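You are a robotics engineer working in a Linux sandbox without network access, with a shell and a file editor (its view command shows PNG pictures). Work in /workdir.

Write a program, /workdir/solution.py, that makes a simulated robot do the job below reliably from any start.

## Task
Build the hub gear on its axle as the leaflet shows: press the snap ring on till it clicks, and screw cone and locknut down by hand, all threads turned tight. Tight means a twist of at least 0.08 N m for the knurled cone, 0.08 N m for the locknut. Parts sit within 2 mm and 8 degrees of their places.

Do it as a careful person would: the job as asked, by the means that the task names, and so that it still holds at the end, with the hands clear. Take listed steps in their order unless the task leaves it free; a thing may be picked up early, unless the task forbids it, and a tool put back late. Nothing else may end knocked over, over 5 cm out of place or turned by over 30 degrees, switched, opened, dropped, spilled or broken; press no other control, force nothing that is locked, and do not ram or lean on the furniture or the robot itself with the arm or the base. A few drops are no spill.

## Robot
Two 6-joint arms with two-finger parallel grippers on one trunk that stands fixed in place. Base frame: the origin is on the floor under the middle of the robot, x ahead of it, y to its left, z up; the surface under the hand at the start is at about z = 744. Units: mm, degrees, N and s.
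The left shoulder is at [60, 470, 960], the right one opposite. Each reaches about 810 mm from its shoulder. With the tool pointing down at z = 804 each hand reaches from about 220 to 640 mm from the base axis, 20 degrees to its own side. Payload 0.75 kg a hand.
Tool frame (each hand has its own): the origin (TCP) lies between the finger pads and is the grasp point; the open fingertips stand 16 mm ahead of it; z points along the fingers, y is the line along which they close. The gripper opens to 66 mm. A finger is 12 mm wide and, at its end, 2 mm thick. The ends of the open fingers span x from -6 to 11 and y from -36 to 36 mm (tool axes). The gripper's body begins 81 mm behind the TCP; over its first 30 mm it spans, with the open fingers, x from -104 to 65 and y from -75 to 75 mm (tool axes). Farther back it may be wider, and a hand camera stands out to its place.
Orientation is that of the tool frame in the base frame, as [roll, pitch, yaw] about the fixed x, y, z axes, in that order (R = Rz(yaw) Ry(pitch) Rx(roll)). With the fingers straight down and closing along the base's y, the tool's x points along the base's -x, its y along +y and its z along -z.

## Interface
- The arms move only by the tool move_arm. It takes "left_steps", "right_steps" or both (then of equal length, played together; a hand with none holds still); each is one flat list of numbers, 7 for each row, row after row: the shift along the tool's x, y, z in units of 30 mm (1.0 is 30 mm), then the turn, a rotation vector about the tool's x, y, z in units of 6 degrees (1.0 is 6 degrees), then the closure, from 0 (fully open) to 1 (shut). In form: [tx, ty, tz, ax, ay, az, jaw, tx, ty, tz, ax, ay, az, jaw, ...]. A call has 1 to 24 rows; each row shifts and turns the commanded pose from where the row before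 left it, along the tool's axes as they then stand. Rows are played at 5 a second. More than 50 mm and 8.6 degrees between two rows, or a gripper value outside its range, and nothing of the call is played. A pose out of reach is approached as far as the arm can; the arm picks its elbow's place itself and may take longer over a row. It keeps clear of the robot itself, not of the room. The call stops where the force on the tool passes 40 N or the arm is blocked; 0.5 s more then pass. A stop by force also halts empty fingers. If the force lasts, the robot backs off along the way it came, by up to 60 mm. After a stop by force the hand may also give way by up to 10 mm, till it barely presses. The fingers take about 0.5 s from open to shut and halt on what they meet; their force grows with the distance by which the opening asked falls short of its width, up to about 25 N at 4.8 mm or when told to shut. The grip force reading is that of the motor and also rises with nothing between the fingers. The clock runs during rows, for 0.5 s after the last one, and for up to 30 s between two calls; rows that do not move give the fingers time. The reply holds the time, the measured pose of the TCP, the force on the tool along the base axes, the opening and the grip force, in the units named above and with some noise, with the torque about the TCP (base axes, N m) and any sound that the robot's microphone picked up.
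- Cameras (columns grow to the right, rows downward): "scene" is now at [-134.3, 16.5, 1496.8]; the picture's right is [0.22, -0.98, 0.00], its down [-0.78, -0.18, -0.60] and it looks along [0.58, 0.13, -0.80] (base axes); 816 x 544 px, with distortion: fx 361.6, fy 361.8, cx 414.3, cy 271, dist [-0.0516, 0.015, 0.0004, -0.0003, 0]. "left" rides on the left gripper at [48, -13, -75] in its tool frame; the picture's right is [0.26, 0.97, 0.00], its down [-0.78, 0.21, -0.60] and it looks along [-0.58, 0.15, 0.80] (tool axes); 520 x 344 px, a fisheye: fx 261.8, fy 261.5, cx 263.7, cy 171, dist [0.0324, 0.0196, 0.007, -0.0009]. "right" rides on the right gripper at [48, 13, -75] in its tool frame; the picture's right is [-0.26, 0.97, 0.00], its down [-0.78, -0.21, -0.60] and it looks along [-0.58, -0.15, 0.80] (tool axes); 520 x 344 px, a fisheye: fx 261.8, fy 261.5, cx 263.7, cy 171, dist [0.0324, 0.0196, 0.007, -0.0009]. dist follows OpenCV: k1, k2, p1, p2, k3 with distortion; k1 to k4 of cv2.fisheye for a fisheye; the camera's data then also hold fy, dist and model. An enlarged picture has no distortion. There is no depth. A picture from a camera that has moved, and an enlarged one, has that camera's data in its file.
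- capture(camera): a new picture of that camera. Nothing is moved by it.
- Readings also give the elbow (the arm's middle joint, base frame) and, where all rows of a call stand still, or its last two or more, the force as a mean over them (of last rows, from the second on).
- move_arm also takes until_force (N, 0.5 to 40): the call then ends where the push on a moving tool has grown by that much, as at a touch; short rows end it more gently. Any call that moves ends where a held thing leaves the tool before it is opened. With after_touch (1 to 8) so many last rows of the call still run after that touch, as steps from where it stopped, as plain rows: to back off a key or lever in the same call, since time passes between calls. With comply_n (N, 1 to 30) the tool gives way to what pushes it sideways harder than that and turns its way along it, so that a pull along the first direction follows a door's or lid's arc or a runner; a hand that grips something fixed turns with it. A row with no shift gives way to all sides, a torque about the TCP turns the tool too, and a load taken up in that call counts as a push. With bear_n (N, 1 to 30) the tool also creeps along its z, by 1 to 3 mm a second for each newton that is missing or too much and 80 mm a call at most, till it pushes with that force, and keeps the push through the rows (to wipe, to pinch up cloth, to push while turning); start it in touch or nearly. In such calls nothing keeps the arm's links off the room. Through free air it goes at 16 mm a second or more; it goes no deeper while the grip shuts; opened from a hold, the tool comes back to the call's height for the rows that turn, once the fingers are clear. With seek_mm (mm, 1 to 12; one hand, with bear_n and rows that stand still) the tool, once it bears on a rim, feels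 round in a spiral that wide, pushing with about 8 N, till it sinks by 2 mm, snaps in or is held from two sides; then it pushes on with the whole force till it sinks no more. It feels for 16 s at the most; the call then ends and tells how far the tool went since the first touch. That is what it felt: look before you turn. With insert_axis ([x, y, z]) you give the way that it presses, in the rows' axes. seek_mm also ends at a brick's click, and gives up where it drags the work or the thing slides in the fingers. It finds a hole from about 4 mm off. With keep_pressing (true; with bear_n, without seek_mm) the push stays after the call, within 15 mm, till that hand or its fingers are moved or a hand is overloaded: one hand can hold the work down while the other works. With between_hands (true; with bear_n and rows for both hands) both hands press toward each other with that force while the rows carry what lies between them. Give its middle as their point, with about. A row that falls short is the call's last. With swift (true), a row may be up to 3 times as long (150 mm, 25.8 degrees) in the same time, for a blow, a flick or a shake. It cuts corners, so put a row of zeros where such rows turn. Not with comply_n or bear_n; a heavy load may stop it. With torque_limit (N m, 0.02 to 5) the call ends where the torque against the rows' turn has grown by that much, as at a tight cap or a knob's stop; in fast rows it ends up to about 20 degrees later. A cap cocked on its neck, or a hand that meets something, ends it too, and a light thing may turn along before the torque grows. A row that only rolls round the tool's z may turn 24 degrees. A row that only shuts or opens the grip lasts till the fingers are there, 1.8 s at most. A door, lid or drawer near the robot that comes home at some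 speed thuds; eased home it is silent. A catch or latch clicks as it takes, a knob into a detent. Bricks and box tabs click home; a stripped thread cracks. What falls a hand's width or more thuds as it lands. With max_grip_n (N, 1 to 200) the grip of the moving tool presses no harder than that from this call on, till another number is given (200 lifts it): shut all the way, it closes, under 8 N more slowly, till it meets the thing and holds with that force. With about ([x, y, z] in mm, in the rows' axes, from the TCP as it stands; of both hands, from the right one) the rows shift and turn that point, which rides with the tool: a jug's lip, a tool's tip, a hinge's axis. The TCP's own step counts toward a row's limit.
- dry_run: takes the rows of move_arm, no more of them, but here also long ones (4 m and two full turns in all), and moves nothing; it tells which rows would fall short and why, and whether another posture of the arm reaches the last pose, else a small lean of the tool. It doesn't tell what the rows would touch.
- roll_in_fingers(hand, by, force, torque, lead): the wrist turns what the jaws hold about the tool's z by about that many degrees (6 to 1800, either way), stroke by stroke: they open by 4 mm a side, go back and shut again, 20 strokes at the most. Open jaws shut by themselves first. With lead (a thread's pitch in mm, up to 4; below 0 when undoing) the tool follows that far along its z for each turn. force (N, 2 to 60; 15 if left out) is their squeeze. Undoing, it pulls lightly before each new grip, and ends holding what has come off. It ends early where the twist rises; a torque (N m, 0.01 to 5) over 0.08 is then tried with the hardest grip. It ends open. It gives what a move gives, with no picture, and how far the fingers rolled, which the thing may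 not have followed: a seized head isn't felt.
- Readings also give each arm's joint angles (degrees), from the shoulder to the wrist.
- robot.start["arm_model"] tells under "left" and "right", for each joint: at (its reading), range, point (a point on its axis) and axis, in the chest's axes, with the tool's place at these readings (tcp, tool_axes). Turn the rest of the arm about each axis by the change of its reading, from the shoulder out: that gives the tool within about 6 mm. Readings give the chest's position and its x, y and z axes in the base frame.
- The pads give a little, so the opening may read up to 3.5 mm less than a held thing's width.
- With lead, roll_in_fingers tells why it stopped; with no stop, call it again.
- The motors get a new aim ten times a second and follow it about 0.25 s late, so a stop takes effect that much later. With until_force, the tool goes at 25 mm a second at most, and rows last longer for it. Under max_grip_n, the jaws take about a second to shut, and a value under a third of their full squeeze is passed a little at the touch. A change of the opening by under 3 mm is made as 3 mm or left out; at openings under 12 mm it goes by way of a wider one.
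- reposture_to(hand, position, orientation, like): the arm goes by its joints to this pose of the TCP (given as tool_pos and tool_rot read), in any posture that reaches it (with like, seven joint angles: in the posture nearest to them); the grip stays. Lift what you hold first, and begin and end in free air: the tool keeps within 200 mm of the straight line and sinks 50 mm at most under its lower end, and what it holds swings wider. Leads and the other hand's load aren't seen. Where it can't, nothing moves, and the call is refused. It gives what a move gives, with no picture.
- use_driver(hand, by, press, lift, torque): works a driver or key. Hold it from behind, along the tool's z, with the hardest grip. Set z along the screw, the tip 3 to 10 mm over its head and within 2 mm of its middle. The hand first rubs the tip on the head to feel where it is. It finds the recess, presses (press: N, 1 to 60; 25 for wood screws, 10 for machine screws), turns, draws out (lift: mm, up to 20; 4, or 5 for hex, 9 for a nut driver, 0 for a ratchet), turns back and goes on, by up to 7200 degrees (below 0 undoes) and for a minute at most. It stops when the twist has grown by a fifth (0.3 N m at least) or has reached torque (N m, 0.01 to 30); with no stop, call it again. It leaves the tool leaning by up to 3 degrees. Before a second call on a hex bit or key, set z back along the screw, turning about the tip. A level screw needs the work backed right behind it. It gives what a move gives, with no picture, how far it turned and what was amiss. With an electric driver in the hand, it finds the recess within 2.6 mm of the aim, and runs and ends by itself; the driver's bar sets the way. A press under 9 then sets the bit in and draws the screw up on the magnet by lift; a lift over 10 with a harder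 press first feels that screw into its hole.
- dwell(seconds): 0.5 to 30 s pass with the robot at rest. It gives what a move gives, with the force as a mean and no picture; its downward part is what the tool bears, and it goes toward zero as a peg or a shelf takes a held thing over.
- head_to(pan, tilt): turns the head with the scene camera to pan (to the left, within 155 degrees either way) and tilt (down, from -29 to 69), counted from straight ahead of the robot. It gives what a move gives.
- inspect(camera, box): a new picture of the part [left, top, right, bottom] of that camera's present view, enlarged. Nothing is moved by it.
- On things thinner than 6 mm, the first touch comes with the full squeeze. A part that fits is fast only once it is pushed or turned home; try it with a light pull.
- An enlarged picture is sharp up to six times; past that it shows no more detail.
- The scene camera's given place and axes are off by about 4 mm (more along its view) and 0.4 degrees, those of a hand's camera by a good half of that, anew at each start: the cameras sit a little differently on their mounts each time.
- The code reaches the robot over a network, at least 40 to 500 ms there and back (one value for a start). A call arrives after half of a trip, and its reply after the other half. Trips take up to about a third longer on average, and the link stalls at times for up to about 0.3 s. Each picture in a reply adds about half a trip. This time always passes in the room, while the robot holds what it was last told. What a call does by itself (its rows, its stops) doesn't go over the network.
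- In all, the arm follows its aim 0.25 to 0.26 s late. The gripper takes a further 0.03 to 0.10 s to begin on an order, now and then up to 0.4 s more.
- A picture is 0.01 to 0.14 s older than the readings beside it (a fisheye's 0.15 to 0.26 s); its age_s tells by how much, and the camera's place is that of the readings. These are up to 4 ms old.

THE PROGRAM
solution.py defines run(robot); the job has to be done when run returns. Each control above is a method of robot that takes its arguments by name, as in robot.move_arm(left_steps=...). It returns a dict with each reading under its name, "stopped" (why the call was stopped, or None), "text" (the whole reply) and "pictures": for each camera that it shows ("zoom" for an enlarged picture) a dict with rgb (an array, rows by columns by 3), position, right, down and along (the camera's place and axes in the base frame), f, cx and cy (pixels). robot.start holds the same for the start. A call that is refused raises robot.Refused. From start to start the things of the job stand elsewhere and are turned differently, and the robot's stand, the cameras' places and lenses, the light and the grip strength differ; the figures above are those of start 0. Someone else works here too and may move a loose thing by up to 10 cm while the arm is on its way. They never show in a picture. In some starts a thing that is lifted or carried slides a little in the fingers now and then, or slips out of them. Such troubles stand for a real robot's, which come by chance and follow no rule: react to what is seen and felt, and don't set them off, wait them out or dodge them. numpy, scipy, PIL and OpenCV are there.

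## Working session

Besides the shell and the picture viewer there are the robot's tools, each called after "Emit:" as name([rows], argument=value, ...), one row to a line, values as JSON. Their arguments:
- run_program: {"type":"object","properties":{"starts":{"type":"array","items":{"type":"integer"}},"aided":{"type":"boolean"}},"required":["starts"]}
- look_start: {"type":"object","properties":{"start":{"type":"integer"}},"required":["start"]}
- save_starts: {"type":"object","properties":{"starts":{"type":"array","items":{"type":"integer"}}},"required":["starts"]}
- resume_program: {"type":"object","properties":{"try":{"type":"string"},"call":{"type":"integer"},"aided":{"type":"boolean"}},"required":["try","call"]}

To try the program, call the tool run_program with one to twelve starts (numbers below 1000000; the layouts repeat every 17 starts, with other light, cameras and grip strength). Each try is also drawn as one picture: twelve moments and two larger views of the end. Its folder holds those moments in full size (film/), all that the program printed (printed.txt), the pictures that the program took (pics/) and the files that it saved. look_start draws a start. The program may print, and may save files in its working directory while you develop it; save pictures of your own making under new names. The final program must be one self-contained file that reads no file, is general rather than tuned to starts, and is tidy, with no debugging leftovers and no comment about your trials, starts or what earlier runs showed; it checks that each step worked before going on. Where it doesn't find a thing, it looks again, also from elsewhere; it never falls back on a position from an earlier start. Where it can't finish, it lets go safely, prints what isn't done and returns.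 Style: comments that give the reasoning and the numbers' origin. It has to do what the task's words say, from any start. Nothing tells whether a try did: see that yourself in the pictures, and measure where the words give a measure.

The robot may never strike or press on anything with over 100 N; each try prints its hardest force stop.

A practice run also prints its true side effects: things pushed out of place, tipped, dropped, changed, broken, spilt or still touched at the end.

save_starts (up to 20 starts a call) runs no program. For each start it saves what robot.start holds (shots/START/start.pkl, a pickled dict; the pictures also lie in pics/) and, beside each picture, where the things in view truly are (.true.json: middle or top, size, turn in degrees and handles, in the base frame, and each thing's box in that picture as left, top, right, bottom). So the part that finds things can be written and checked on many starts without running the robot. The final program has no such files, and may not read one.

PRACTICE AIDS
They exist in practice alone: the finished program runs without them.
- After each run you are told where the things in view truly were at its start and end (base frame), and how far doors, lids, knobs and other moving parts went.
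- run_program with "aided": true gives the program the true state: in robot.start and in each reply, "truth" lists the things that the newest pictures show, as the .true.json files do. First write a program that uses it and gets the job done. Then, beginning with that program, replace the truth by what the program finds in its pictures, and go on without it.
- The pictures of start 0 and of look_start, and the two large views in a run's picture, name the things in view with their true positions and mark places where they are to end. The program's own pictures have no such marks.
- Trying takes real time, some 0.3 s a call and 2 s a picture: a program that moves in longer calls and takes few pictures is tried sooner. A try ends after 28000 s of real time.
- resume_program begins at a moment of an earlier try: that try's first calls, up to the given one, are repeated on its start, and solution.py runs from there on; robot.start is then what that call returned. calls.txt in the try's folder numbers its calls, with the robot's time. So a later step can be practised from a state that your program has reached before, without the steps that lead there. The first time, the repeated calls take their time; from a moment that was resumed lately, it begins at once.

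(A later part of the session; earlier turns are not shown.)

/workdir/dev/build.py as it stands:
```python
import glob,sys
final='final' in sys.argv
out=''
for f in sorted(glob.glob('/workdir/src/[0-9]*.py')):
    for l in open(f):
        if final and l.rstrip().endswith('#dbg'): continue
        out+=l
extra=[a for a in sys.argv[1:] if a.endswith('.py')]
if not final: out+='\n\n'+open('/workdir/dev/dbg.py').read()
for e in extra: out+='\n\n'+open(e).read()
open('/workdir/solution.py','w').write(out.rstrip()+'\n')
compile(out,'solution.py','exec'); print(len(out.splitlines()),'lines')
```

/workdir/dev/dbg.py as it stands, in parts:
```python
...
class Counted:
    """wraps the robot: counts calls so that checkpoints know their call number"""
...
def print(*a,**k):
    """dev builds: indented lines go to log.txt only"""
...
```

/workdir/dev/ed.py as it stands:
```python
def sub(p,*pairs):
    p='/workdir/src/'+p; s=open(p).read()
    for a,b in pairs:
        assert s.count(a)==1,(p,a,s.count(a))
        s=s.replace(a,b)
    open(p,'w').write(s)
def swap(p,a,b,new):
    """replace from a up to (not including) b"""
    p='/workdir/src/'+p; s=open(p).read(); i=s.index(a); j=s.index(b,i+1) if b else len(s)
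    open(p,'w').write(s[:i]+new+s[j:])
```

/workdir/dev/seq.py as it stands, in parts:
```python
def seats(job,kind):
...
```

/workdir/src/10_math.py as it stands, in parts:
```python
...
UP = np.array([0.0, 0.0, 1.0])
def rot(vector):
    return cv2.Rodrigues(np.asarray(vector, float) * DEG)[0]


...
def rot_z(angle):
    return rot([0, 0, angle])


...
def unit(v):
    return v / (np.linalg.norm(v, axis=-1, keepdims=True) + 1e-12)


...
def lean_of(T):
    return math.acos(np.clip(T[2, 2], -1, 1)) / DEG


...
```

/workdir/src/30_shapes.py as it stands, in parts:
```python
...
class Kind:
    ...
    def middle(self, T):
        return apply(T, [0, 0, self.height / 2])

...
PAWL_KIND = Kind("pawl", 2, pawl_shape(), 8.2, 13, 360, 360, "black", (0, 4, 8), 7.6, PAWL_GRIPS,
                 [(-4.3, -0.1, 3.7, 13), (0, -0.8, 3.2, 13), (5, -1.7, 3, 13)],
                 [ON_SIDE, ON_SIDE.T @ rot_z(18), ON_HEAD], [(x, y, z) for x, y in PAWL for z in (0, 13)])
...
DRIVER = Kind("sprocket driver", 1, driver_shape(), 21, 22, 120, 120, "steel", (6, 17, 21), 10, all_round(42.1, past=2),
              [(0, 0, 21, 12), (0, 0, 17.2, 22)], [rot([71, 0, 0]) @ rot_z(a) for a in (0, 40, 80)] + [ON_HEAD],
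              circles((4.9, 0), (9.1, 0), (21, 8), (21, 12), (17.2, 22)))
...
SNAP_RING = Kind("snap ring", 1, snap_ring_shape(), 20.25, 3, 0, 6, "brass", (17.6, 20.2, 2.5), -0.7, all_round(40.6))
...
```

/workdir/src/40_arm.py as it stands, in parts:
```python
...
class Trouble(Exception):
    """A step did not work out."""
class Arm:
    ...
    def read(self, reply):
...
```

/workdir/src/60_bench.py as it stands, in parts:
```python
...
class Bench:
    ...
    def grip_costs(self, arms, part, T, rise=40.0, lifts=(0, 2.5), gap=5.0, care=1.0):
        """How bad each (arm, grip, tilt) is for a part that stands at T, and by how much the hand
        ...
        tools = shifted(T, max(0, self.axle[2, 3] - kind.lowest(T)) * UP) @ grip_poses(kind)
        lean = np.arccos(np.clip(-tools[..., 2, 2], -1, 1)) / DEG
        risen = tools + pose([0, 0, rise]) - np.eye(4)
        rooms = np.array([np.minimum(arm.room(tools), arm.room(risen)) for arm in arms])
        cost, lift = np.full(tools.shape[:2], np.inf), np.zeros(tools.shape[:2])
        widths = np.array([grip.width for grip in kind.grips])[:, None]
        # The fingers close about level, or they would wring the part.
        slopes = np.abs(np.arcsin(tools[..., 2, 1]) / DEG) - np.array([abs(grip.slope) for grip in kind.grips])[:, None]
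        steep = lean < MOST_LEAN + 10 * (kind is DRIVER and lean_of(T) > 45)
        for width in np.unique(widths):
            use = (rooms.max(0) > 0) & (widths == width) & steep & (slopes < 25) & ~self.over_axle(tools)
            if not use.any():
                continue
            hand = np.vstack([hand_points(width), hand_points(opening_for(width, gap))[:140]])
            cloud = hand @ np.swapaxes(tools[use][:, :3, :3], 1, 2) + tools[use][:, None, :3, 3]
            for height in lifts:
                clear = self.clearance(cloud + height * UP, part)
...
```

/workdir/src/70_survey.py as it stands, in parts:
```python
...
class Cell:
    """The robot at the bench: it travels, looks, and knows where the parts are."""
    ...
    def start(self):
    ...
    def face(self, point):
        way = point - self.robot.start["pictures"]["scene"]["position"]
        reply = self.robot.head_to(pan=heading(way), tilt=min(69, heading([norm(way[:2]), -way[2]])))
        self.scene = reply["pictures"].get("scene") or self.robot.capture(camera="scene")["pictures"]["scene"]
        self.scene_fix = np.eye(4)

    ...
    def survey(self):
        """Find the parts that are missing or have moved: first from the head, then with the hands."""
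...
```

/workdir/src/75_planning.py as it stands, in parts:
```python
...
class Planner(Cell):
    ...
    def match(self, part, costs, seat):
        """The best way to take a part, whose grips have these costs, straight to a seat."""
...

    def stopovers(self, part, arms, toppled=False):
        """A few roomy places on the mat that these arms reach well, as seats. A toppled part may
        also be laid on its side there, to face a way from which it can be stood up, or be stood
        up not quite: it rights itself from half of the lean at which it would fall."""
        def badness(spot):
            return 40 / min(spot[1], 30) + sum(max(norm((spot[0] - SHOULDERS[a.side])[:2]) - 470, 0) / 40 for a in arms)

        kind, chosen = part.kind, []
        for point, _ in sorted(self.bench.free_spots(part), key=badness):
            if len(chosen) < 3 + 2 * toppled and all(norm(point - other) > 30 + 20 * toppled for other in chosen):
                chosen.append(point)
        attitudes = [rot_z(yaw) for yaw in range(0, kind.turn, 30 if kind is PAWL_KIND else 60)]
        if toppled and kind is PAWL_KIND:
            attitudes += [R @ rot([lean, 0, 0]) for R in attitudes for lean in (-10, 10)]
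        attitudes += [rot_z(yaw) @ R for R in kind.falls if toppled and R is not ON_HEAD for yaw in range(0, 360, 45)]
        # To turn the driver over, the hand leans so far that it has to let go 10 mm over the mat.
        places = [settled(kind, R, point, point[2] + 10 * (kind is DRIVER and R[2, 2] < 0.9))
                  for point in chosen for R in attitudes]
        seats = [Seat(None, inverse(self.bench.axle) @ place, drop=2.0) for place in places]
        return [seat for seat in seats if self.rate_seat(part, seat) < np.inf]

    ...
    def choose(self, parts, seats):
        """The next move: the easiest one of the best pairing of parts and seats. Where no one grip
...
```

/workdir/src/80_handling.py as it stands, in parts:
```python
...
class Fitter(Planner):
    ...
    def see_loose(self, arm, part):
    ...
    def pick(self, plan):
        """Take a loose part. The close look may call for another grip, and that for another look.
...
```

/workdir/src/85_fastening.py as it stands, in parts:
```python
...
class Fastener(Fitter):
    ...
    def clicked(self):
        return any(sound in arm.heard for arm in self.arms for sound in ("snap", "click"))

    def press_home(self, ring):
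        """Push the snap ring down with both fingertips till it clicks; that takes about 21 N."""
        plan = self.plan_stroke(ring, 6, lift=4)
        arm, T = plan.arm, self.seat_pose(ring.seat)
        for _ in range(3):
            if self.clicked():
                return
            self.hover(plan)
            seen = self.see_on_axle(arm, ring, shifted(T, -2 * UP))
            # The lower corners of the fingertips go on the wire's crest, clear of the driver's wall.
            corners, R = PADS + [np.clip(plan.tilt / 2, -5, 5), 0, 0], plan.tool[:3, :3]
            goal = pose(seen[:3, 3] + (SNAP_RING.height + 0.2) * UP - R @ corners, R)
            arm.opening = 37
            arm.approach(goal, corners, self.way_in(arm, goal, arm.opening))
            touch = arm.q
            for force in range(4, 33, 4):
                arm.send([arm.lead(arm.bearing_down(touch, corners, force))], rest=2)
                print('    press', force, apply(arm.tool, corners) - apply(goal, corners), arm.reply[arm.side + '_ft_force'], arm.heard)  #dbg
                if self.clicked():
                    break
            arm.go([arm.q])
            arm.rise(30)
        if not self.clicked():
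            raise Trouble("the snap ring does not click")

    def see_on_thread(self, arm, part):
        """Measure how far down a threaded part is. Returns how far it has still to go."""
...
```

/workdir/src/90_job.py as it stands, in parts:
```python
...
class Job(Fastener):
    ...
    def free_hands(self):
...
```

```bash
cd /workdir && python3 - <<'E'
exec(open('/workdir/dev/ed.py').read())
sub('75_planning.py',
('''    def stopovers(self, part, arms, toppled=False):
        """A few roomy places on the mat that these arms reach well, as seats. A toppled part may
        also be laid on its side there, to face a way from which it can be stood up, or be stood
        up not quite: it rights itself from half of the lean at which it would fall."""
''','''    def stopovers(self, part, arms, toppled=False, leaning=np.eye(3)):
        """A few roomy places on the mat that these arms reach well, as seats. A toppled part may
        also be laid on its side there, to face a way from which it can be stood up, or be stood
        up not quite: it rights itself from half of the lean at which it would fall."""
'''),
('''        attitudes = [rot_z(yaw) for yaw in range(0, kind.turn, 30 if kind is PAWL_KIND else 60)]
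''','''        span = 360 if lean_of(leaning) else kind.turn
        attitudes = [rot_z(yaw) @ leaning for yaw in range(0, span, 30 if kind is PAWL_KIND or span > kind.turn else 60)]
'''))
sub('60_bench.py',
('(kind is DRIVER and lean_of(T) > 45)','(kind in (DRIVER, SNAP_RING) and lean_of(T) > 45)'))
sub('85_fastening.py',
('''    def press_home(self, ring):
''','''    def turn_over(self, ring):
        """Take the snap ring and set it on its edge on the mat, 14 degrees past upright, so that it
        falls on its other face. It has to be searched for after that."""
        ring.seat = None
        for _ in range(4):
            costs = self.bench.grip_costs(self.arms, ring, ring.T)[0]
            edges = self.stopovers(ring, [self.arms[costs.min((1, 2)).argmin()]], leaning=rot([104, 0, 0]))
            if not edges:
                break
            edge = min(edges, key=lambda seat: (self.match(ring, costs, seat).cost, seat.costs.min()))
            plan = self.pick(self.choose([ring], [edge]))
            if plan is not None:
                self.put(plan)
                if plan.seat is edge:
                    break
                self.see_loose(plan.arm, ring)
        ring.T = None

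    def press_home(self, ring):
'''),
('''        if not self.clicked():
            raise Trouble("the snap ring does not click")
''','''        if not self.clicked():
            self.turn_over(ring)
            raise Trouble("the snap ring does not click")
'''))
E
grep -n -A3 "^def lean_of" src/10_math.py
cat > dev/x63.py <<'E'
def run(robot):
    robot=Counted(robot); job=Job(robot); job.start()
    ring=[p for p in job.bench.parts if p.kind is SNAP_RING][0]
    orig=Fitter.put
    def put(self,plan):
        orig(self,plan)
        T=plan.part.T
        if lean_of(T)>45:
            up=unit(np.cross(np.cross(T[:3,2],UP),T[:3,2]))
            job.last=(plan.part.kind.middle(T),unit(up*[1,1,0]),lean_of(T))
    Fitter.put=put
    for k in range(3):
        job.last=None
        try:
            job.turn_over(ring)
        except Trouble as t:
            print('Trouble: '+str(t))
        job.free_hands(); job.survey()
        if ring.T is None: print('Not done: lost'); return
        if job.last: print('Done: lean %.0f fell by %.0f, aside %.0f, now leans %.0f'%(job.last[2],(ring.T[:3,3]-job.last[0])@job.last[1],(ring.T[:3,3]-job.last[0])@np.cross(UP,job.last[1]),lean_of(ring.T)))
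E
python3 dev/build.py dev/x63.py; cat dev/dbg.py | head -60
```

```text
95:def lean_of(T):
96-    return math.acos(np.clip(T[2, 2], -1, 1)) / DEG
97-
98-
2634 lines
import pickle, os, time
np.set_printoptions(suppress=True,linewidth=200,precision=2)
LOG=[]
def overlay(view,items,scale=1,gain=1.0):
    im=np.clip(view.rgb[:,:,::-1]*gain,0,255).astype(np.uint8).copy()
    if scale!=1: im=cv2.resize(im,None,fx=scale,fy=scale,interpolation=cv2.INTER_CUBIC)
    cols=[(0,255,0),(255,0,255),(0,255,255),(0,0,255),(255,255,0)]
    for i,it in enumerate(items):
        shape,T=it[:2]; others=it[2] if len(it)>2 else ()
        p,t,_=view.visible(shape,T,others)
        for u,v in view.project(p):
            if abs(u)<5000 and abs(v)<5000: cv2.circle(im,(int(round(((u+.5)*scale-.5)*16)),int(round(((v+.5)*scale-.5)*16))),12,cols[i%5],-1,cv2.LINE_AA,4)
    return im
def grid(ims,cols,w=None):
    if w: ims=[cv2.resize(i,(w,int(w*i.shape[0]/i.shape[1])),interpolation=cv2.INTER_AREA if w<i.shape[1] else cv2.INTER_CUBIC) for i in ims]
    H=max(i.shape[0] for i in ims); W=max(i.shape[1] for i in ims)
    ims=[cv2.copyMakeBorder(i,0,H-i.shape[0],0,W-i.shape[1],0) for i in ims]
    while len(ims)%cols: ims.append(ims[0]*0)
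    return np.vstack([np.hstack(ims[i:i+cols]) for i in range(0,len(ims),cols)])
def label(im,s,y=14):
    cv2.putText(im,s,(3,y),0,0.45,(0,0,0),3); cv2.putText(im,s,(3,y),0,0.45,(0,255,255),1); return im
_N=[0]
def show(name,view,items=(),text=''):
    if view is None or not os.path.exists('pics') and 'runs' not in os.getcwd(): return
    os.makedirs('dbg',exist_ok=True); _N[0]+=1
    cv2.imwrite('dbg/%03d_%s.jpg'%(_N[0],name.replace(' ','-')),label(overlay(view,items,gain=1.15),text,30),[1,88])
    return _N[0]

class Counted:
    """wraps the robot: counts calls so that checkpoints know their call number"""
    def __init__(s,r,n=0): s._r=r; s.n=n; s.start=r.start; s.Refused=r.Refused
    def __getattr__(s,name):
        f=getattr(s._r,name)
        def g(**k):
            s.n+=1; return f(**k)
        return g
class _P(pickle.Pickler):
    def persistent_id(s,o):
        if isinstance(o,Counted): return ('robot',)
        if isinstance(o,Kind): return ('kind',o.name)
        if isinstance(o,type) and o.__name__ in globals() and globals()[o.__name__] is o and o.__module__==Kind.__module__: return ('class',o.__name__)
        if isinstance(o,Grip):
            for k in KINDS:
                for i,g in enumerate(k.grips):
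                    if g is o: return ('grip',k.name,i)
def checkpoint(robot,obj,name):
    os.makedirs('ck',exist_ok=True)
    with open(f'ck/{name}.pkl','wb') as f: _P(f).dump((robot.n,robot.start['pictures'],obj))
    print(f'== checkpoint {name} call {robot.n}')
def restore(robot,path):
    class U(pickle.Unpickler):
        def persistent_load(s,p):
            if p[0]=='robot': return robot
            if p[0]=='class': return globals()[p[1]]
            k=[k for k in KINDS if k.name==p[1]][0]
            return k if p[0]=='kind' else k.grips[p[2]]
    n,pics,obj=U(open(path,'rb')).load(); robot.n=n; robot.start=dict(robot.start,pictures=pics); return obj
_print=print
def print(*a,**k):
    """dev builds: indented lines go to log.txt only"""
```

Emit:
run_program(starts=[0,1,3,5,9,13,14,16])

```text
start 0: the program ran to its end; ended at 342 s after 181 calls; force stops 0; side effects: none; picture: runs/063_start0/film.png
truly, at the start (base frame, mm): ball cage middle [253.0, 239.0, 747.0], turned -91.0 degrees; ball cage middle [238.0, 179.0, 747.0], turned -112.0 degrees; planet carrier middle [360.0, 188.0, 753.0], turned -90.0 degrees; planet pin middle [277.0, -48.0, 754.0], turned -105.0 degrees; planet gear middle [222.0, 102.0, 753.0], turned -90.0 degrees; planet pin middle [360.0, -78.0, 754.0], turned -37.0 degrees; planet gear middle [238.0, 68.0, 749.0], turned -84.0 degrees; planet pin middle [361.0, 133.0, 754.0], turned 157.0 degrees; planet gear middle [236.0, -52.0, 749.0], turned -104.0 degrees; gear ring middle [452.0, 230.0, 755.0], turned -98.0 degrees; pawl middle [327.0, 36.0, 750.0], turned 143.0 degrees; pawl middle [331.0, -78.0, 750.0], turned -73.0 degrees; bronze clutch middle [286.0, 95.0, 752.0], turned -105.0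 degrees; ball ring middle [477.0, 79.0, 753.0], turned -89.0 degrees; sprocket driver middle [369.0, -22.0, 755.0], turned -86.0 degrees; dust ring middle [442.0, -95.0, 753.0], turned -90.0 degrees
truly, at the end (base frame, mm): ball cage middle [253.0, 239.0, 747.0], turned -91.0 degrees; ball cage middle [238.0, 179.0, 747.0], turned -112.0 degrees; planet carrier middle [360.0, 188.0, 753.0], turned -90.0 degrees; planet pin middle [277.0, -48.0, 754.0], turned -105.0 degrees; planet gear middle [222.0, 102.0, 753.0], turned -90.0 degrees; planet pin middle [360.0, -78.0, 754.0], turned -37.0 degrees; planet gear middle [238.0, 68.0, 749.0], turned -84.0 degrees; planet pin middle [361.0, 133.0, 754.0], turned 157.0 degrees; planet gear middle [236.0, -52.0, 749.0], turned -104.0 degrees; gear ring middle [452.0, 230.0, 755.0], turned -98.0 degrees; pawl middle [327.0, 36.0, 750.0], turned 143.0 degrees; pawl middle [331.0, -78.0, 750.0], turned -73.0 degrees; bronze clutch middle [286.0, 95.0, 752.0], turned -105.0 degrees; ball ring middle [477.0, 79.0, 753.0], turned -89.0 degrees; sprocket driver middle [369.0, -22.0, 755.0], turned -86.0 degrees; dust ring middle [442.0, -95.0, 753.0], turned -90.0 degrees
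Done: lean 104 fell by 18, aside -1, now leans 1
T: no hand can take the snap ring to its place

start 1: the program ran to its end; ended at 376 s after 180 calls; force stops 0; side effects: none; picture: runs/063_start1/film.png
truly, at the start (base frame, mm): ball cage middle [335.0, 138.0, 753.0], turned -87.0 degrees; ball cage middle [335.0, 75.0, 753.0], turned -90.0 degrees; planet carrier middle [410.0, 88.0, 753.0], turned -90.0 degrees; planet gear middle [304.0, 32.0, 749.0], turned -57.0 degrees; planet pin middle [309.0, -132.0, 754.0], turned -1.0 degrees; planet gear middle [322.0, -64.0, 749.0], turned -83.0 degrees; planet pin middle [359.0, -75.0, 754.0], turned 149.0 degrees; planet gear middle [286.0, -57.0, 749.0], turned -100.0 degrees; gear ring middle [533.0, 96.0, 755.0], turned -89.0 degrees; pawl middle [286.0, -166.0, 750.0], turned -98.0 degrees; pawl middle [430.0, -207.0, 750.0], turned -100.0 degrees; bronze clutch middle [374.0, 15.0, 750.0], turned -105.0 degrees; ball ring middle [526.0, 16.0, 753.0], turned 100.0 degrees; sprocket driver middle [426.0, -158.0, 755.0], turned -89.0 degrees; dust ring middle [492.0, -195.0, 753.0], turned -90.0 degrees; three-lug sprocket middle [538.0, -100.0, 755.0], turned -90.0 degrees
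truly, at the end (base frame, mm): ball cage middle [335.0, 138.0, 753.0], turned -87.0 degrees; ball cage middle [335.0, 75.0, 753.0], turned -90.0 degrees; planet carrier middle [410.0, 88.0, 753.0], turned -90.0 degrees; planet gear middle [304.0, 32.0, 749.0], turned -57.0 degrees; planet pin middle [309.0, -132.0, 754.0], turned -1.0 degrees; planet gear middle [322.0, -64.0, 749.0], turned -83.0 degrees; planet pin middle [359.0, -75.0, 754.0], turned 149.0 degrees; planet gear middle [286.0, -57.0, 749.0], turned -100.0 degrees; gear ring middle [533.0, 96.0, 755.0], turned -89.0 degrees; pawl middle [286.0, -166.0, 750.0], turned -98.0 degrees; pawl middle [430.0, -207.0, 750.0], turned -100.0 degrees; bronze clutch middle [374.0, 15.0, 750.0], turned -105.0 degrees; ball ring middle [526.0, 16.0, 753.0], turned 100.0 degrees; sprocket driver middle [426.0, -158.0, 755.0], turned -89.0 degrees; dust ring middle [492.0, -195.0, 753.0], turned -90.0 degrees; three-lug sprocket middle [538.0, -100.0, 755.0], turned -90.0 degrees
T: no hand can take the snap ring to its place
Done: lean 104 fell by 17, aside -3, now leans 1

start 3: the program ran to its end; ended at 345 s after 179 calls; force stops 0; side effects: none; picture: runs/063_start3/film.png
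truly, at the start (base frame, mm): ball cage middle [435.0, 38.0, 753.0], turned -90.0 degrees; ball cage middle [435.0, -25.0, 753.0], turned -90.0 degrees; planet carrier middle [510.0, -12.0, 753.0], turned -90.0 degrees; planet gear middle [381.0, -60.0, 749.0], turned -104.0 degrees; planet gear middle [405.0, -120.0, 749.0], turned -87.0 degrees; planet pin middle [513.0, -278.0, 754.0], turned 53.0 degrees; planet gear middle [377.0, -186.0, 751.0], turned -97.0 degrees; gear ring middle [617.0, 31.0, 755.0], turned -104.0 degrees; pawl middle [384.0, -280.0, 750.0], turned 45.0 degrees; bronze clutch middle [450.0, -74.0, 750.0], turned -101.0 degrees; ball ring middle [638.0, -114.0, 753.0], turned -115.0 degrees; sprocket driver middle [511.0, -221.0, 755.0], turned -54.0 degrees; dust ring middle [592.0, -295.0, 753.0], turned -90.0 degrees; three-lug sprocket middle [638.0, -200.0, 755.0], turned -90.0 degrees; snap ring middle [435.0, -290.0, 755.0], turned -90.0 degrees; knurled cone middle [458.0, -138.0, 748.0], turned -108.0 degrees
truly, at the end (base frame, mm): ball cage middle [435.0, 38.0, 753.0], turned -90.0 degrees; ball cage middle [435.0, -25.0, 753.0], turned -90.0 degrees; planet carrier middle [510.0, -12.0, 753.0], turned -90.0 degrees; planet gear middle [381.0, -60.0, 749.0], turned -104.0 degrees; planet gear middle [405.0, -120.0, 749.0], turned -87.0 degrees; planet pin middle [513.0, -278.0, 754.0], turned 53.0 degrees; planet gear middle [377.0, -186.0, 751.0], turned -97.0 degrees; gear ring middle [617.0, 31.0, 755.0], turned -104.0 degrees; pawl middle [559.0, -74.0, 750.0], turned -154.0 degrees; pawl middle [384.0, -280.0, 750.0], turned 45.0 degrees; bronze clutch middle [450.0, -74.0, 750.0], turned -101.0 degrees; ball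 ring middle [638.0, -114.0, 753.0], turned -115.0 degrees; sprocket driver middle [511.0, -221.0, 755.0], turned -54.0 degrees; dust ring middle [592.0, -295.0, 753.0], turned -90.0 degrees; three-lug sprocket middle [638.0, -200.0, 755.0], turned -90.0 degrees; snap ring middle [383.0, -231.0, 745.0], turned 54.0 degrees
Done: lean 104 fell by 15, aside 1, now leans 1
T: no hand can take the snap ring to its place

start 5: the program ran to its end; ended at 377 s after 185 calls; force stops 0; side effects: none; picture: runs/063_start5/film.png
truly, at the start (base frame, mm): ball cage middle [385.0, 88.0, 753.0], turned -90.0 degrees; ball cage middle [341.0, 28.0, 747.0], turned -87.0 degrees; planet carrier middle [460.0, 37.0, 753.0], turned -96.0 degrees; planet gear middle [323.0, -36.0, 751.0], turned -94.0 degrees; planet pin middle [424.0, -147.0, 754.0], turned -28.0 degrees; planet gear middle [345.0, -183.0, 749.0], turned -96.0 degrees; planet gear middle [322.0, -148.0, 753.0], turned -90.0 degrees; gear ring middle [541.0, 84.0, 755.0], turned -99.0 degrees; pawl middle [477.0, -233.0, 750.0], turned 79.0 degrees; pawl middle [536.0, -148.0, 750.0], turned -147.0 degrees; bronze clutch middle [377.0, -20.0, 752.0], turned -86.0 degrees; ball ring middle [587.0, -9.0, 753.0], turned 23.0 degrees; sprocket driver middle [477.0, -159.0, 755.0], turned -102.0 degrees; dust ring middle [542.0, -245.0, 753.0], turned -90.0 degrees; three-lug sprocket middle [588.0, -150.0, 755.0], turned -90.0 degrees; snap ring middle [385.0, -240.0, 755.0], turned -90.0 degrees
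truly, at the end (base frame, mm): ball cage middle [385.0, 88.0, 753.0], turned -90.0 degrees; ball cage middle [341.0, 28.0, 747.0], turned -87.0 degrees; planet carrier middle [460.0, 37.0, 753.0], turned -96.0 degrees; planet gear middle [323.0, -36.0, 751.0], turned -94.0 degrees; planet pin middle [424.0, -147.0, 754.0], turned -28.0 degrees; planet gear middle [345.0, -183.0, 749.0], turned -96.0 degrees; planet gear middle [322.0, -148.0, 753.0], turned -90.0 degrees; gear ring middle [541.0, 84.0, 755.0], turned -99.0 degrees; pawl middle [477.0, -233.0, 750.0], turned 79.0 degrees; pawl middle [536.0, -148.0, 750.0], turned -147.0 degrees; bronze clutch middle [377.0, -20.0, 752.0], turned -86.0 degrees; ball ring middle [587.0, -9.0, 753.0], turned 23.0 degrees; sprocket driver middle [477.0, -159.0, 755.0], turned -102.0 degrees; dust ring middle [542.0, -245.0, 753.0], turned -90.0 degrees; three-lug sprocket middle [588.0, -150.0, 755.0], turned -90.0 degrees; snap ring middle [313.0, -235.0, 745.0], turned 11.0 degrees
Done: lean 104 fell by 18, aside 2, now leans 1
T: no hand can take the snap ring to its place

start 9: the program ran to its end; ended at 436 s after 210 calls; force stops 0; side effects: none; picture: runs/063_start9/film.png
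truly, at the start (base frame, mm): ball cage middle [385.0, 38.0, 753.0], turned -90.0 degrees; ball cage middle [385.0, -25.0, 753.0], turned -90.0 degrees; planet carrier middle [460.0, -12.0, 753.0], turned -90.0 degrees; planet pin middle [413.0, -161.0, 754.0], turned 153.0 degrees; planet gear middle [333.0, -64.0, 749.0], turned -104.0 degrees; planet pin middle [438.0, -180.0, 754.0], turned -46.0 degrees; planet gear middle [333.0, -152.0, 751.0], turned -98.0 degrees; planet gear middle [322.0, -198.0, 753.0], turned -90.0 degrees; gear ring middle [545.0, -27.0, 755.0], turned 96.0 degrees; pawl middle [332.0, -282.0, 750.0], turned -100.0 degrees; bronze clutch middle [385.0, -88.0, 754.0], turned -90.0 degrees; ball ring middle [580.0, -109.0, 753.0], turned -1.0 degrees; sprocket driver middle [447.0, -250.0, 756.0], turned -93.0 degrees; dust ring middle [542.0, -295.0, 753.0], turned -90.0 degrees; three-lug sprocket middle [588.0, -200.0, 755.0], turned -90.0 degrees; snap ring middle [385.0, -290.0, 755.0], turned -90.0 degrees
truly, at the end (base frame, mm): ball cage middle [385.0, 38.0, 753.0], turned -90.0 degrees; ball cage middle [385.0, -25.0, 753.0], turned -90.0 degrees; planet carrier middle [460.0, -12.0, 753.0], turned -90.0 degrees; planet pin middle [413.0, -161.0, 754.0], turned 153.0 degrees; planet gear middle [333.0, -64.0, 749.0], turned -104.0 degrees; planet pin middle [438.0, -180.0, 754.0], turned -46.0 degrees; planet gear middle [333.0, -152.0, 751.0], turned -98.0 degrees; planet gear middle [322.0, -197.0, 753.0], turned -92.0 degrees; gear ring middle [545.0, -27.0, 755.0], turned 96.0 degrees; pawl middle [332.0, -282.0, 750.0], turned -100.0 degrees; bronze clutch middle [385.0, -88.0, 754.0], turned -90.0 degrees; ball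 ring middle [580.0, -109.0, 753.0], turned -1.0 degrees; sprocket driver middle [447.0, -250.0, 756.0], turned -93.0 degrees; dust ring middle [542.0, -295.0, 753.0], turned -90.0 degrees; snap ring middle [315.0, -227.0, 745.0], turned 38.0 degrees; knurled cone middle [377.0, -137.0, 751.0], turned -66.0 degrees
Done: lean 104 fell by 15, aside 1, now leans 1
T: no hand can take the snap ring to its place

start 13: the program ran to its end; ended at 332 s after 180 calls; force stops 0; side effects: none; picture: runs/063_start13/film.png
truly, at the start (base frame, mm): ball cage middle [285.0, 138.0, 753.0], turned -90.0 degrees; ball cage middle [285.0, 75.0, 753.0], turned -90.0 degrees; planet carrier middle [360.0, 88.0, 753.0], turned -90.0 degrees; planet pin middle [446.0, 41.0, 754.0], turned -82.0 degrees; planet gear middle [246.0, 21.0, 749.0], turned -88.0 degrees; planet gear middle [328.0, -126.0, 749.0], turned -77.0 degrees; planet pin middle [417.0, -129.0, 754.0], turned -25.0 degrees; planet gear middle [249.0, -83.0, 749.0], turned -75.0 degrees; gear ring middle [457.0, 98.0, 755.0], turned 108.0 degrees; pawl middle [252.0, -39.0, 750.0], turned 111.0 degrees; pawl middle [296.0, -97.0, 750.0], turned 63.0 degrees; bronze clutch middle [290.0, 33.0, 750.0], turned -96.0 degrees; ball ring middle [485.0, -15.0, 753.0], turned -164.0 degrees; sprocket driver middle [373.0, -180.0, 755.0], turned -90.0 degrees; dust ring middle [442.0, -195.0, 753.0], turned -90.0 degrees; three-lug sprocket middle [488.0, -100.0, 755.0], turned -90.0 degrees
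truly, at the end (base frame, mm): ball cage middle [285.0, 138.0, 753.0], turned -90.0 degrees; ball cage middle [285.0, 75.0, 753.0], turned -90.0 degrees; planet carrier middle [360.0, 88.0, 753.0], turned -90.0 degrees; planet pin middle [446.0, 41.0, 754.0], turned -82.0 degrees; planet gear middle [246.0, 21.0, 749.0], turned -88.0 degrees; planet pin middle [517.0, 64.0, 754.0], turned 29.0 degrees; planet gear middle [328.0, -126.0, 749.0], turned -77.0 degrees; planet pin middle [417.0, -129.0, 754.0], turned -25.0 degrees; planet gear middle [249.0, -83.0, 749.0], turned -75.0 degrees; gear ring middle [457.0, 98.0, 755.0], turned 108.0 degrees; pawl middle [252.0, -39.0, 750.0], turned 111.0 degrees; pawl middle [296.0, -97.0, 750.0], turned 63.0 degrees; bronze clutch middle [290.0, 33.0, 750.0], turned -96.0 degrees; ball ring middle [485.0, -15.0, 753.0], turned -164.0 degrees; sprocket driver middle [373.0, -180.0, 755.0], turned -90.0 degrees; dust ring middle [442.0, -195.0, 753.0], turned -90.0 degrees
Done: lean 104 fell by 16, aside -2, now leans 2
T: no hand can take the snap ring to its place

start 14: the program ran to its end; ended at 405 s after 182 calls; force stops 0; side effects: none; picture: runs/063_start14/film.png
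truly, at the start (base frame, mm): ball cage middle [335.0, 238.0, 753.0], turned -90.0 degrees; ball cage middle [335.0, 175.0, 753.0], turned -90.0 degrees; planet carrier middle [410.0, 188.0, 753.0], turned -90.0 degrees; planet pin middle [335.0, 207.0, 754.0], turned 7.0 degrees; planet gear middle [288.0, 105.0, 749.0], turned -102.0 degrees; planet pin middle [281.0, 165.0, 754.0], turned 8.0 degrees; planet gear middle [301.0, 38.0, 749.0], turned -88.0 degrees; planet pin middle [426.0, 132.0, 754.0], turned 100.0 degrees; planet gear middle [288.0, -5.0, 749.0], turned -104.0 degrees; gear ring middle [506.0, 215.0, 755.0], turned -100.0 degrees; pawl middle [453.0, 130.0, 750.0], turned -54.0 degrees; pawl middle [465.0, -48.0, 750.0], turned 172.0 degrees; bronze clutch middle [344.0, 130.0, 750.0], turned -86.0 degrees; ball ring middle [524.0, 110.0, 753.0], turned -30.0 degrees; sprocket driver middle [429.0, 2.0, 755.0], turned -91.0 degrees; dust ring middle [492.0, -95.0, 753.0], turned -90.0 degrees
truly, at the end (base frame, mm): ball cage middle [335.0, 238.0, 753.0], turned -90.0 degrees; ball cage middle [335.0, 175.0, 753.0], turned -90.0 degrees; planet carrier middle [410.0, 188.0, 753.0], turned -90.0 degrees; planet pin middle [335.0, 207.0, 754.0], turned 7.0 degrees; planet gear middle [288.0, 105.0, 749.0], turned -102.0 degrees; planet gear middle [301.0, 38.0, 749.0], turned -88.0 degrees; planet gear middle [288.0, -5.0, 749.0], turned -104.0 degrees; gear ring middle [506.0, 215.0, 755.0], turned -100.0 degrees; pawl middle [453.0, 130.0, 750.0], turned -54.0 degrees; pawl middle [465.0, -48.0, 750.0], turned 172.0 degrees; bronze clutch middle [344.0, 130.0, 750.0], turned -86.0 degrees; ball ring middle [524.0, 110.0, 753.0],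 turned -30.0 degrees; sprocket driver middle [429.0, 2.0, 755.0], turned -91.0 degrees; dust ring middle [492.0, -95.0, 753.0], turned -90.0 degrees; three-lug sprocket middle [538.0, 0.0, 755.0], turned -90.0 degrees; snap ring middle [391.0, -90.0, 745.0], turned -42.0 degrees
Done: lean 104 fell by 14, aside -3, now leans 1
T: no hand can take the snap ring to its place

start 16: the program ran to its end; ended at 467 s after 232 calls; force stops 0; side effects: none; picture: runs/063_start16/film.png
truly, at the start (base frame, mm): ball cage middle [335.0, 138.0, 753.0], turned -90.0 degrees; ball cage middle [335.0, 75.0, 753.0], turned -90.0 degrees; planet carrier middle [410.0, 88.0, 753.0], turned -90.0 degrees; planet gear middle [277.0, 33.0, 749.0], turned -98.0 degrees; planet pin middle [272.0, 98.0, 754.0], turned -90.0 degrees; planet gear middle [295.0, -133.0, 749.0], turned -113.0 degrees; planet gear middle [284.0, -78.0, 749.0], turned -91.0 degrees; gear ring middle [514.0, 140.0, 755.0], turned -89.0 degrees; pawl middle [470.0, 36.0, 750.0], turned 125.0 degrees; pawl middle [327.0, -104.0, 750.0], turned -108.0 degrees; bronze clutch middle [316.0, 14.0, 750.0], turned -96.0 degrees; ball ring middle [541.0, 7.0, 753.0], turned 117.0 degrees; sprocket driver middle [466.0, -111.0, 755.0], turned -82.0 degrees; dust ring middle [492.0, -195.0, 753.0], turned -90.0 degrees; three-lug sprocket middle [538.0, -100.0, 755.0], turned -90.0 degrees; snap ring middle [335.0, -190.0, 755.0], turned -90.0 degrees
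truly, at the end (base frame, mm): ball cage middle [335.0, 138.0, 753.0], turned -90.0 degrees; ball cage middle [335.0, 75.0, 753.0], turned -90.0 degrees; planet carrier middle [410.0, 88.0, 753.0], turned -90.0 degrees; planet gear middle [277.0, 33.0, 749.0], turned -98.0 degrees; planet gear middle [295.0, -133.0, 749.0], turned -113.0 degrees; planet pin middle [468.0, 73.0, 754.0], turned 134.0 degrees; planet gear middle [284.0, -78.0, 749.0], turned -91.0 degrees; gear ring middle [514.0, 140.0, 755.0], turned -89.0 degrees; pawl middle [470.0, 36.0, 750.0], turned 125.0 degrees; pawl middle [327.0, -104.0, 750.0], turned -108.0 degrees; bronze clutch middle [316.0, 14.0, 750.0], turned -96.0 degrees; ball ring middle [541.0, 7.0, 753.0], turned 117.0 degrees; sprocket driver middle [466.0, -111.0, 755.0], turned -82.0 degrees; dust ring middle [492.0, -195.0, 753.0], turned -90.0 degrees; three-lug sprocket middle [538.0, -100.0, 755.0], turned -90.0 degrees; snap ring middle [423.0, -187.0, 745.0], turned -25.0 degrees
Done: lean 104 fell by -7, aside -20, now leans 0
T: no hand can take the snap ring to its place
```

```bash
cd /workdir && sed -n '/choose snap/,$p' runs/063_start16/log.txt | head -40 | cut -c1-160; python3 - <<'E'
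exec(open('/workdir/dev/ed.py').read())
sub('85_fastening.py',('14 degrees past upright','10 degrees past upright'),('rot([104, 0, 0])','rot([100, 0, 0])'))
E
cat > dev/x64.py <<'E'
_start=Job.start
_put=Fitter.put
_survey=Cell.survey
def put(self,plan):
    _put(self,plan)
    T=plan.part.T
    if plan.part.kind is SNAP_RING and lean_of(T)>45:
        up=unit(np.cross(np.cross(T[:3,2],UP),T[:3,2]))
        self.last=(plan.part.kind.middle(T),unit(up*[1,1,0]),lean_of(T))
Fitter.put=put
def survey(self):
    _survey(self)
    ring=[p for p in self.bench.parts if p.kind is SNAP_RING][0]
    last=getattr(self,'last',None); self.last=None
    if last and ring.T is not None: print('RESULT lean %.0f fell by %.0f, aside %.0f'%(last[2],(ring.T[:3,3]-last[0])@last[1],(ring.T[:3,3]-last[0])@np.cross(UP,last[1])))
Cell.survey=survey
def start(job):
    _start(job)
    ring=[p for p in job.bench.parts if p.kind is SNAP_RING][0]
    try: job.turn_over(ring)
    except Trouble as t: print('Trouble: '+str(t))
    job.free_hands(); job.survey()
Job.start=start
E
python3 dev/build.py dev/x64.py
```

```text
  choose snap ring direct 9.8 pick 2.5 seat 0.7 lean 1
    loose snap ring score 0.95 lean 1 [-0.1  -2.23 -1.09] [ 332.72 -194.65  754.36]
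  pick snap ring right cost 9.9 b 90 tilt -46 turn 0 lift 0.0 slope 0
    redo [-1.1  1.  -0.2] [-1.7  1.1 -0.5] [-1.3  0.5 -0.7]
    approach [0.2 0.9 0.4] [-0.3  0.8  0.1] [-0.2  0.   0. ] [ 0.   0.9 -1.6] elbow 76 [ 0.22 -0.14  1.  ] 0.5
    shut: miss [-0.76  0.54 -1.6 ] 
    shut: width 39.6 of 40.6
    held snap ring score 0.94 w 39.6 [-0.06  0.4   0.6  -0.52  0.49 -0.76]
    held snap ring score 0.90 w 39.6 [ 0.21  0.03 -0.06  0.32 -0.41  0.21]
    approach [-0.4  0.8 -0.5] [-0.2  0.4 -0.1] [ 0.1 -0.4  0.2] [-0.7  0.3 -0.3] elbow 106 [0.22 0.14 1.  ] 0.3
    sink -0:0.0 -2:0.1 [-0.76 -1.08]
    attempt 0: above -2.4 lift 0.0 mouth 0
   lost ['snap ring']
   found snap ring 1.22 [ -39.24 -162.63    0.15] 0 1
   examine [ 391.04 -196.6   747.03] []
   examine [432.81 -34.6  775.38] []
   examine [ 578.61 -645.72  749.38] []
   examine [ 719.07 -730.41  749.38] []
   examine [ 745.03 -725.89  749.38] []
   found snap ring 1.20 [  -8.57 -157.65    0.14] 0 0
   missing []
Done: lean 104 fell by -7, aside -20, now leans 0
  choose snap ring direct inf pick 2.1 seat 0.7 lean 0
Trouble: no hand can take the snap ring to its place
   lost ['snap ring']
   found snap ring 1.12 [  -9.37 -156.43    0.14] 0 1
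   examine [ 421.   -190.86  747.02] [('snap ring', 503, np.float64(0.94), 1, array([ 422., -192.,  745.]))]
   missing []
  choose snap ring direct inf pick 2.0 seat 0.7 lean 1
Trouble: no hand can take the snap ring to its place
   lost ['snap ring']
   found snap ring 1.02 [  -9.37 -156.42    0.14] 0 1
   examine [ 421.   -190.86  747.02] [('snap ring', 503, np.float64(0.93), 1, array([ 422., -192.,  745.]))]
   missing []
2637 lines
```

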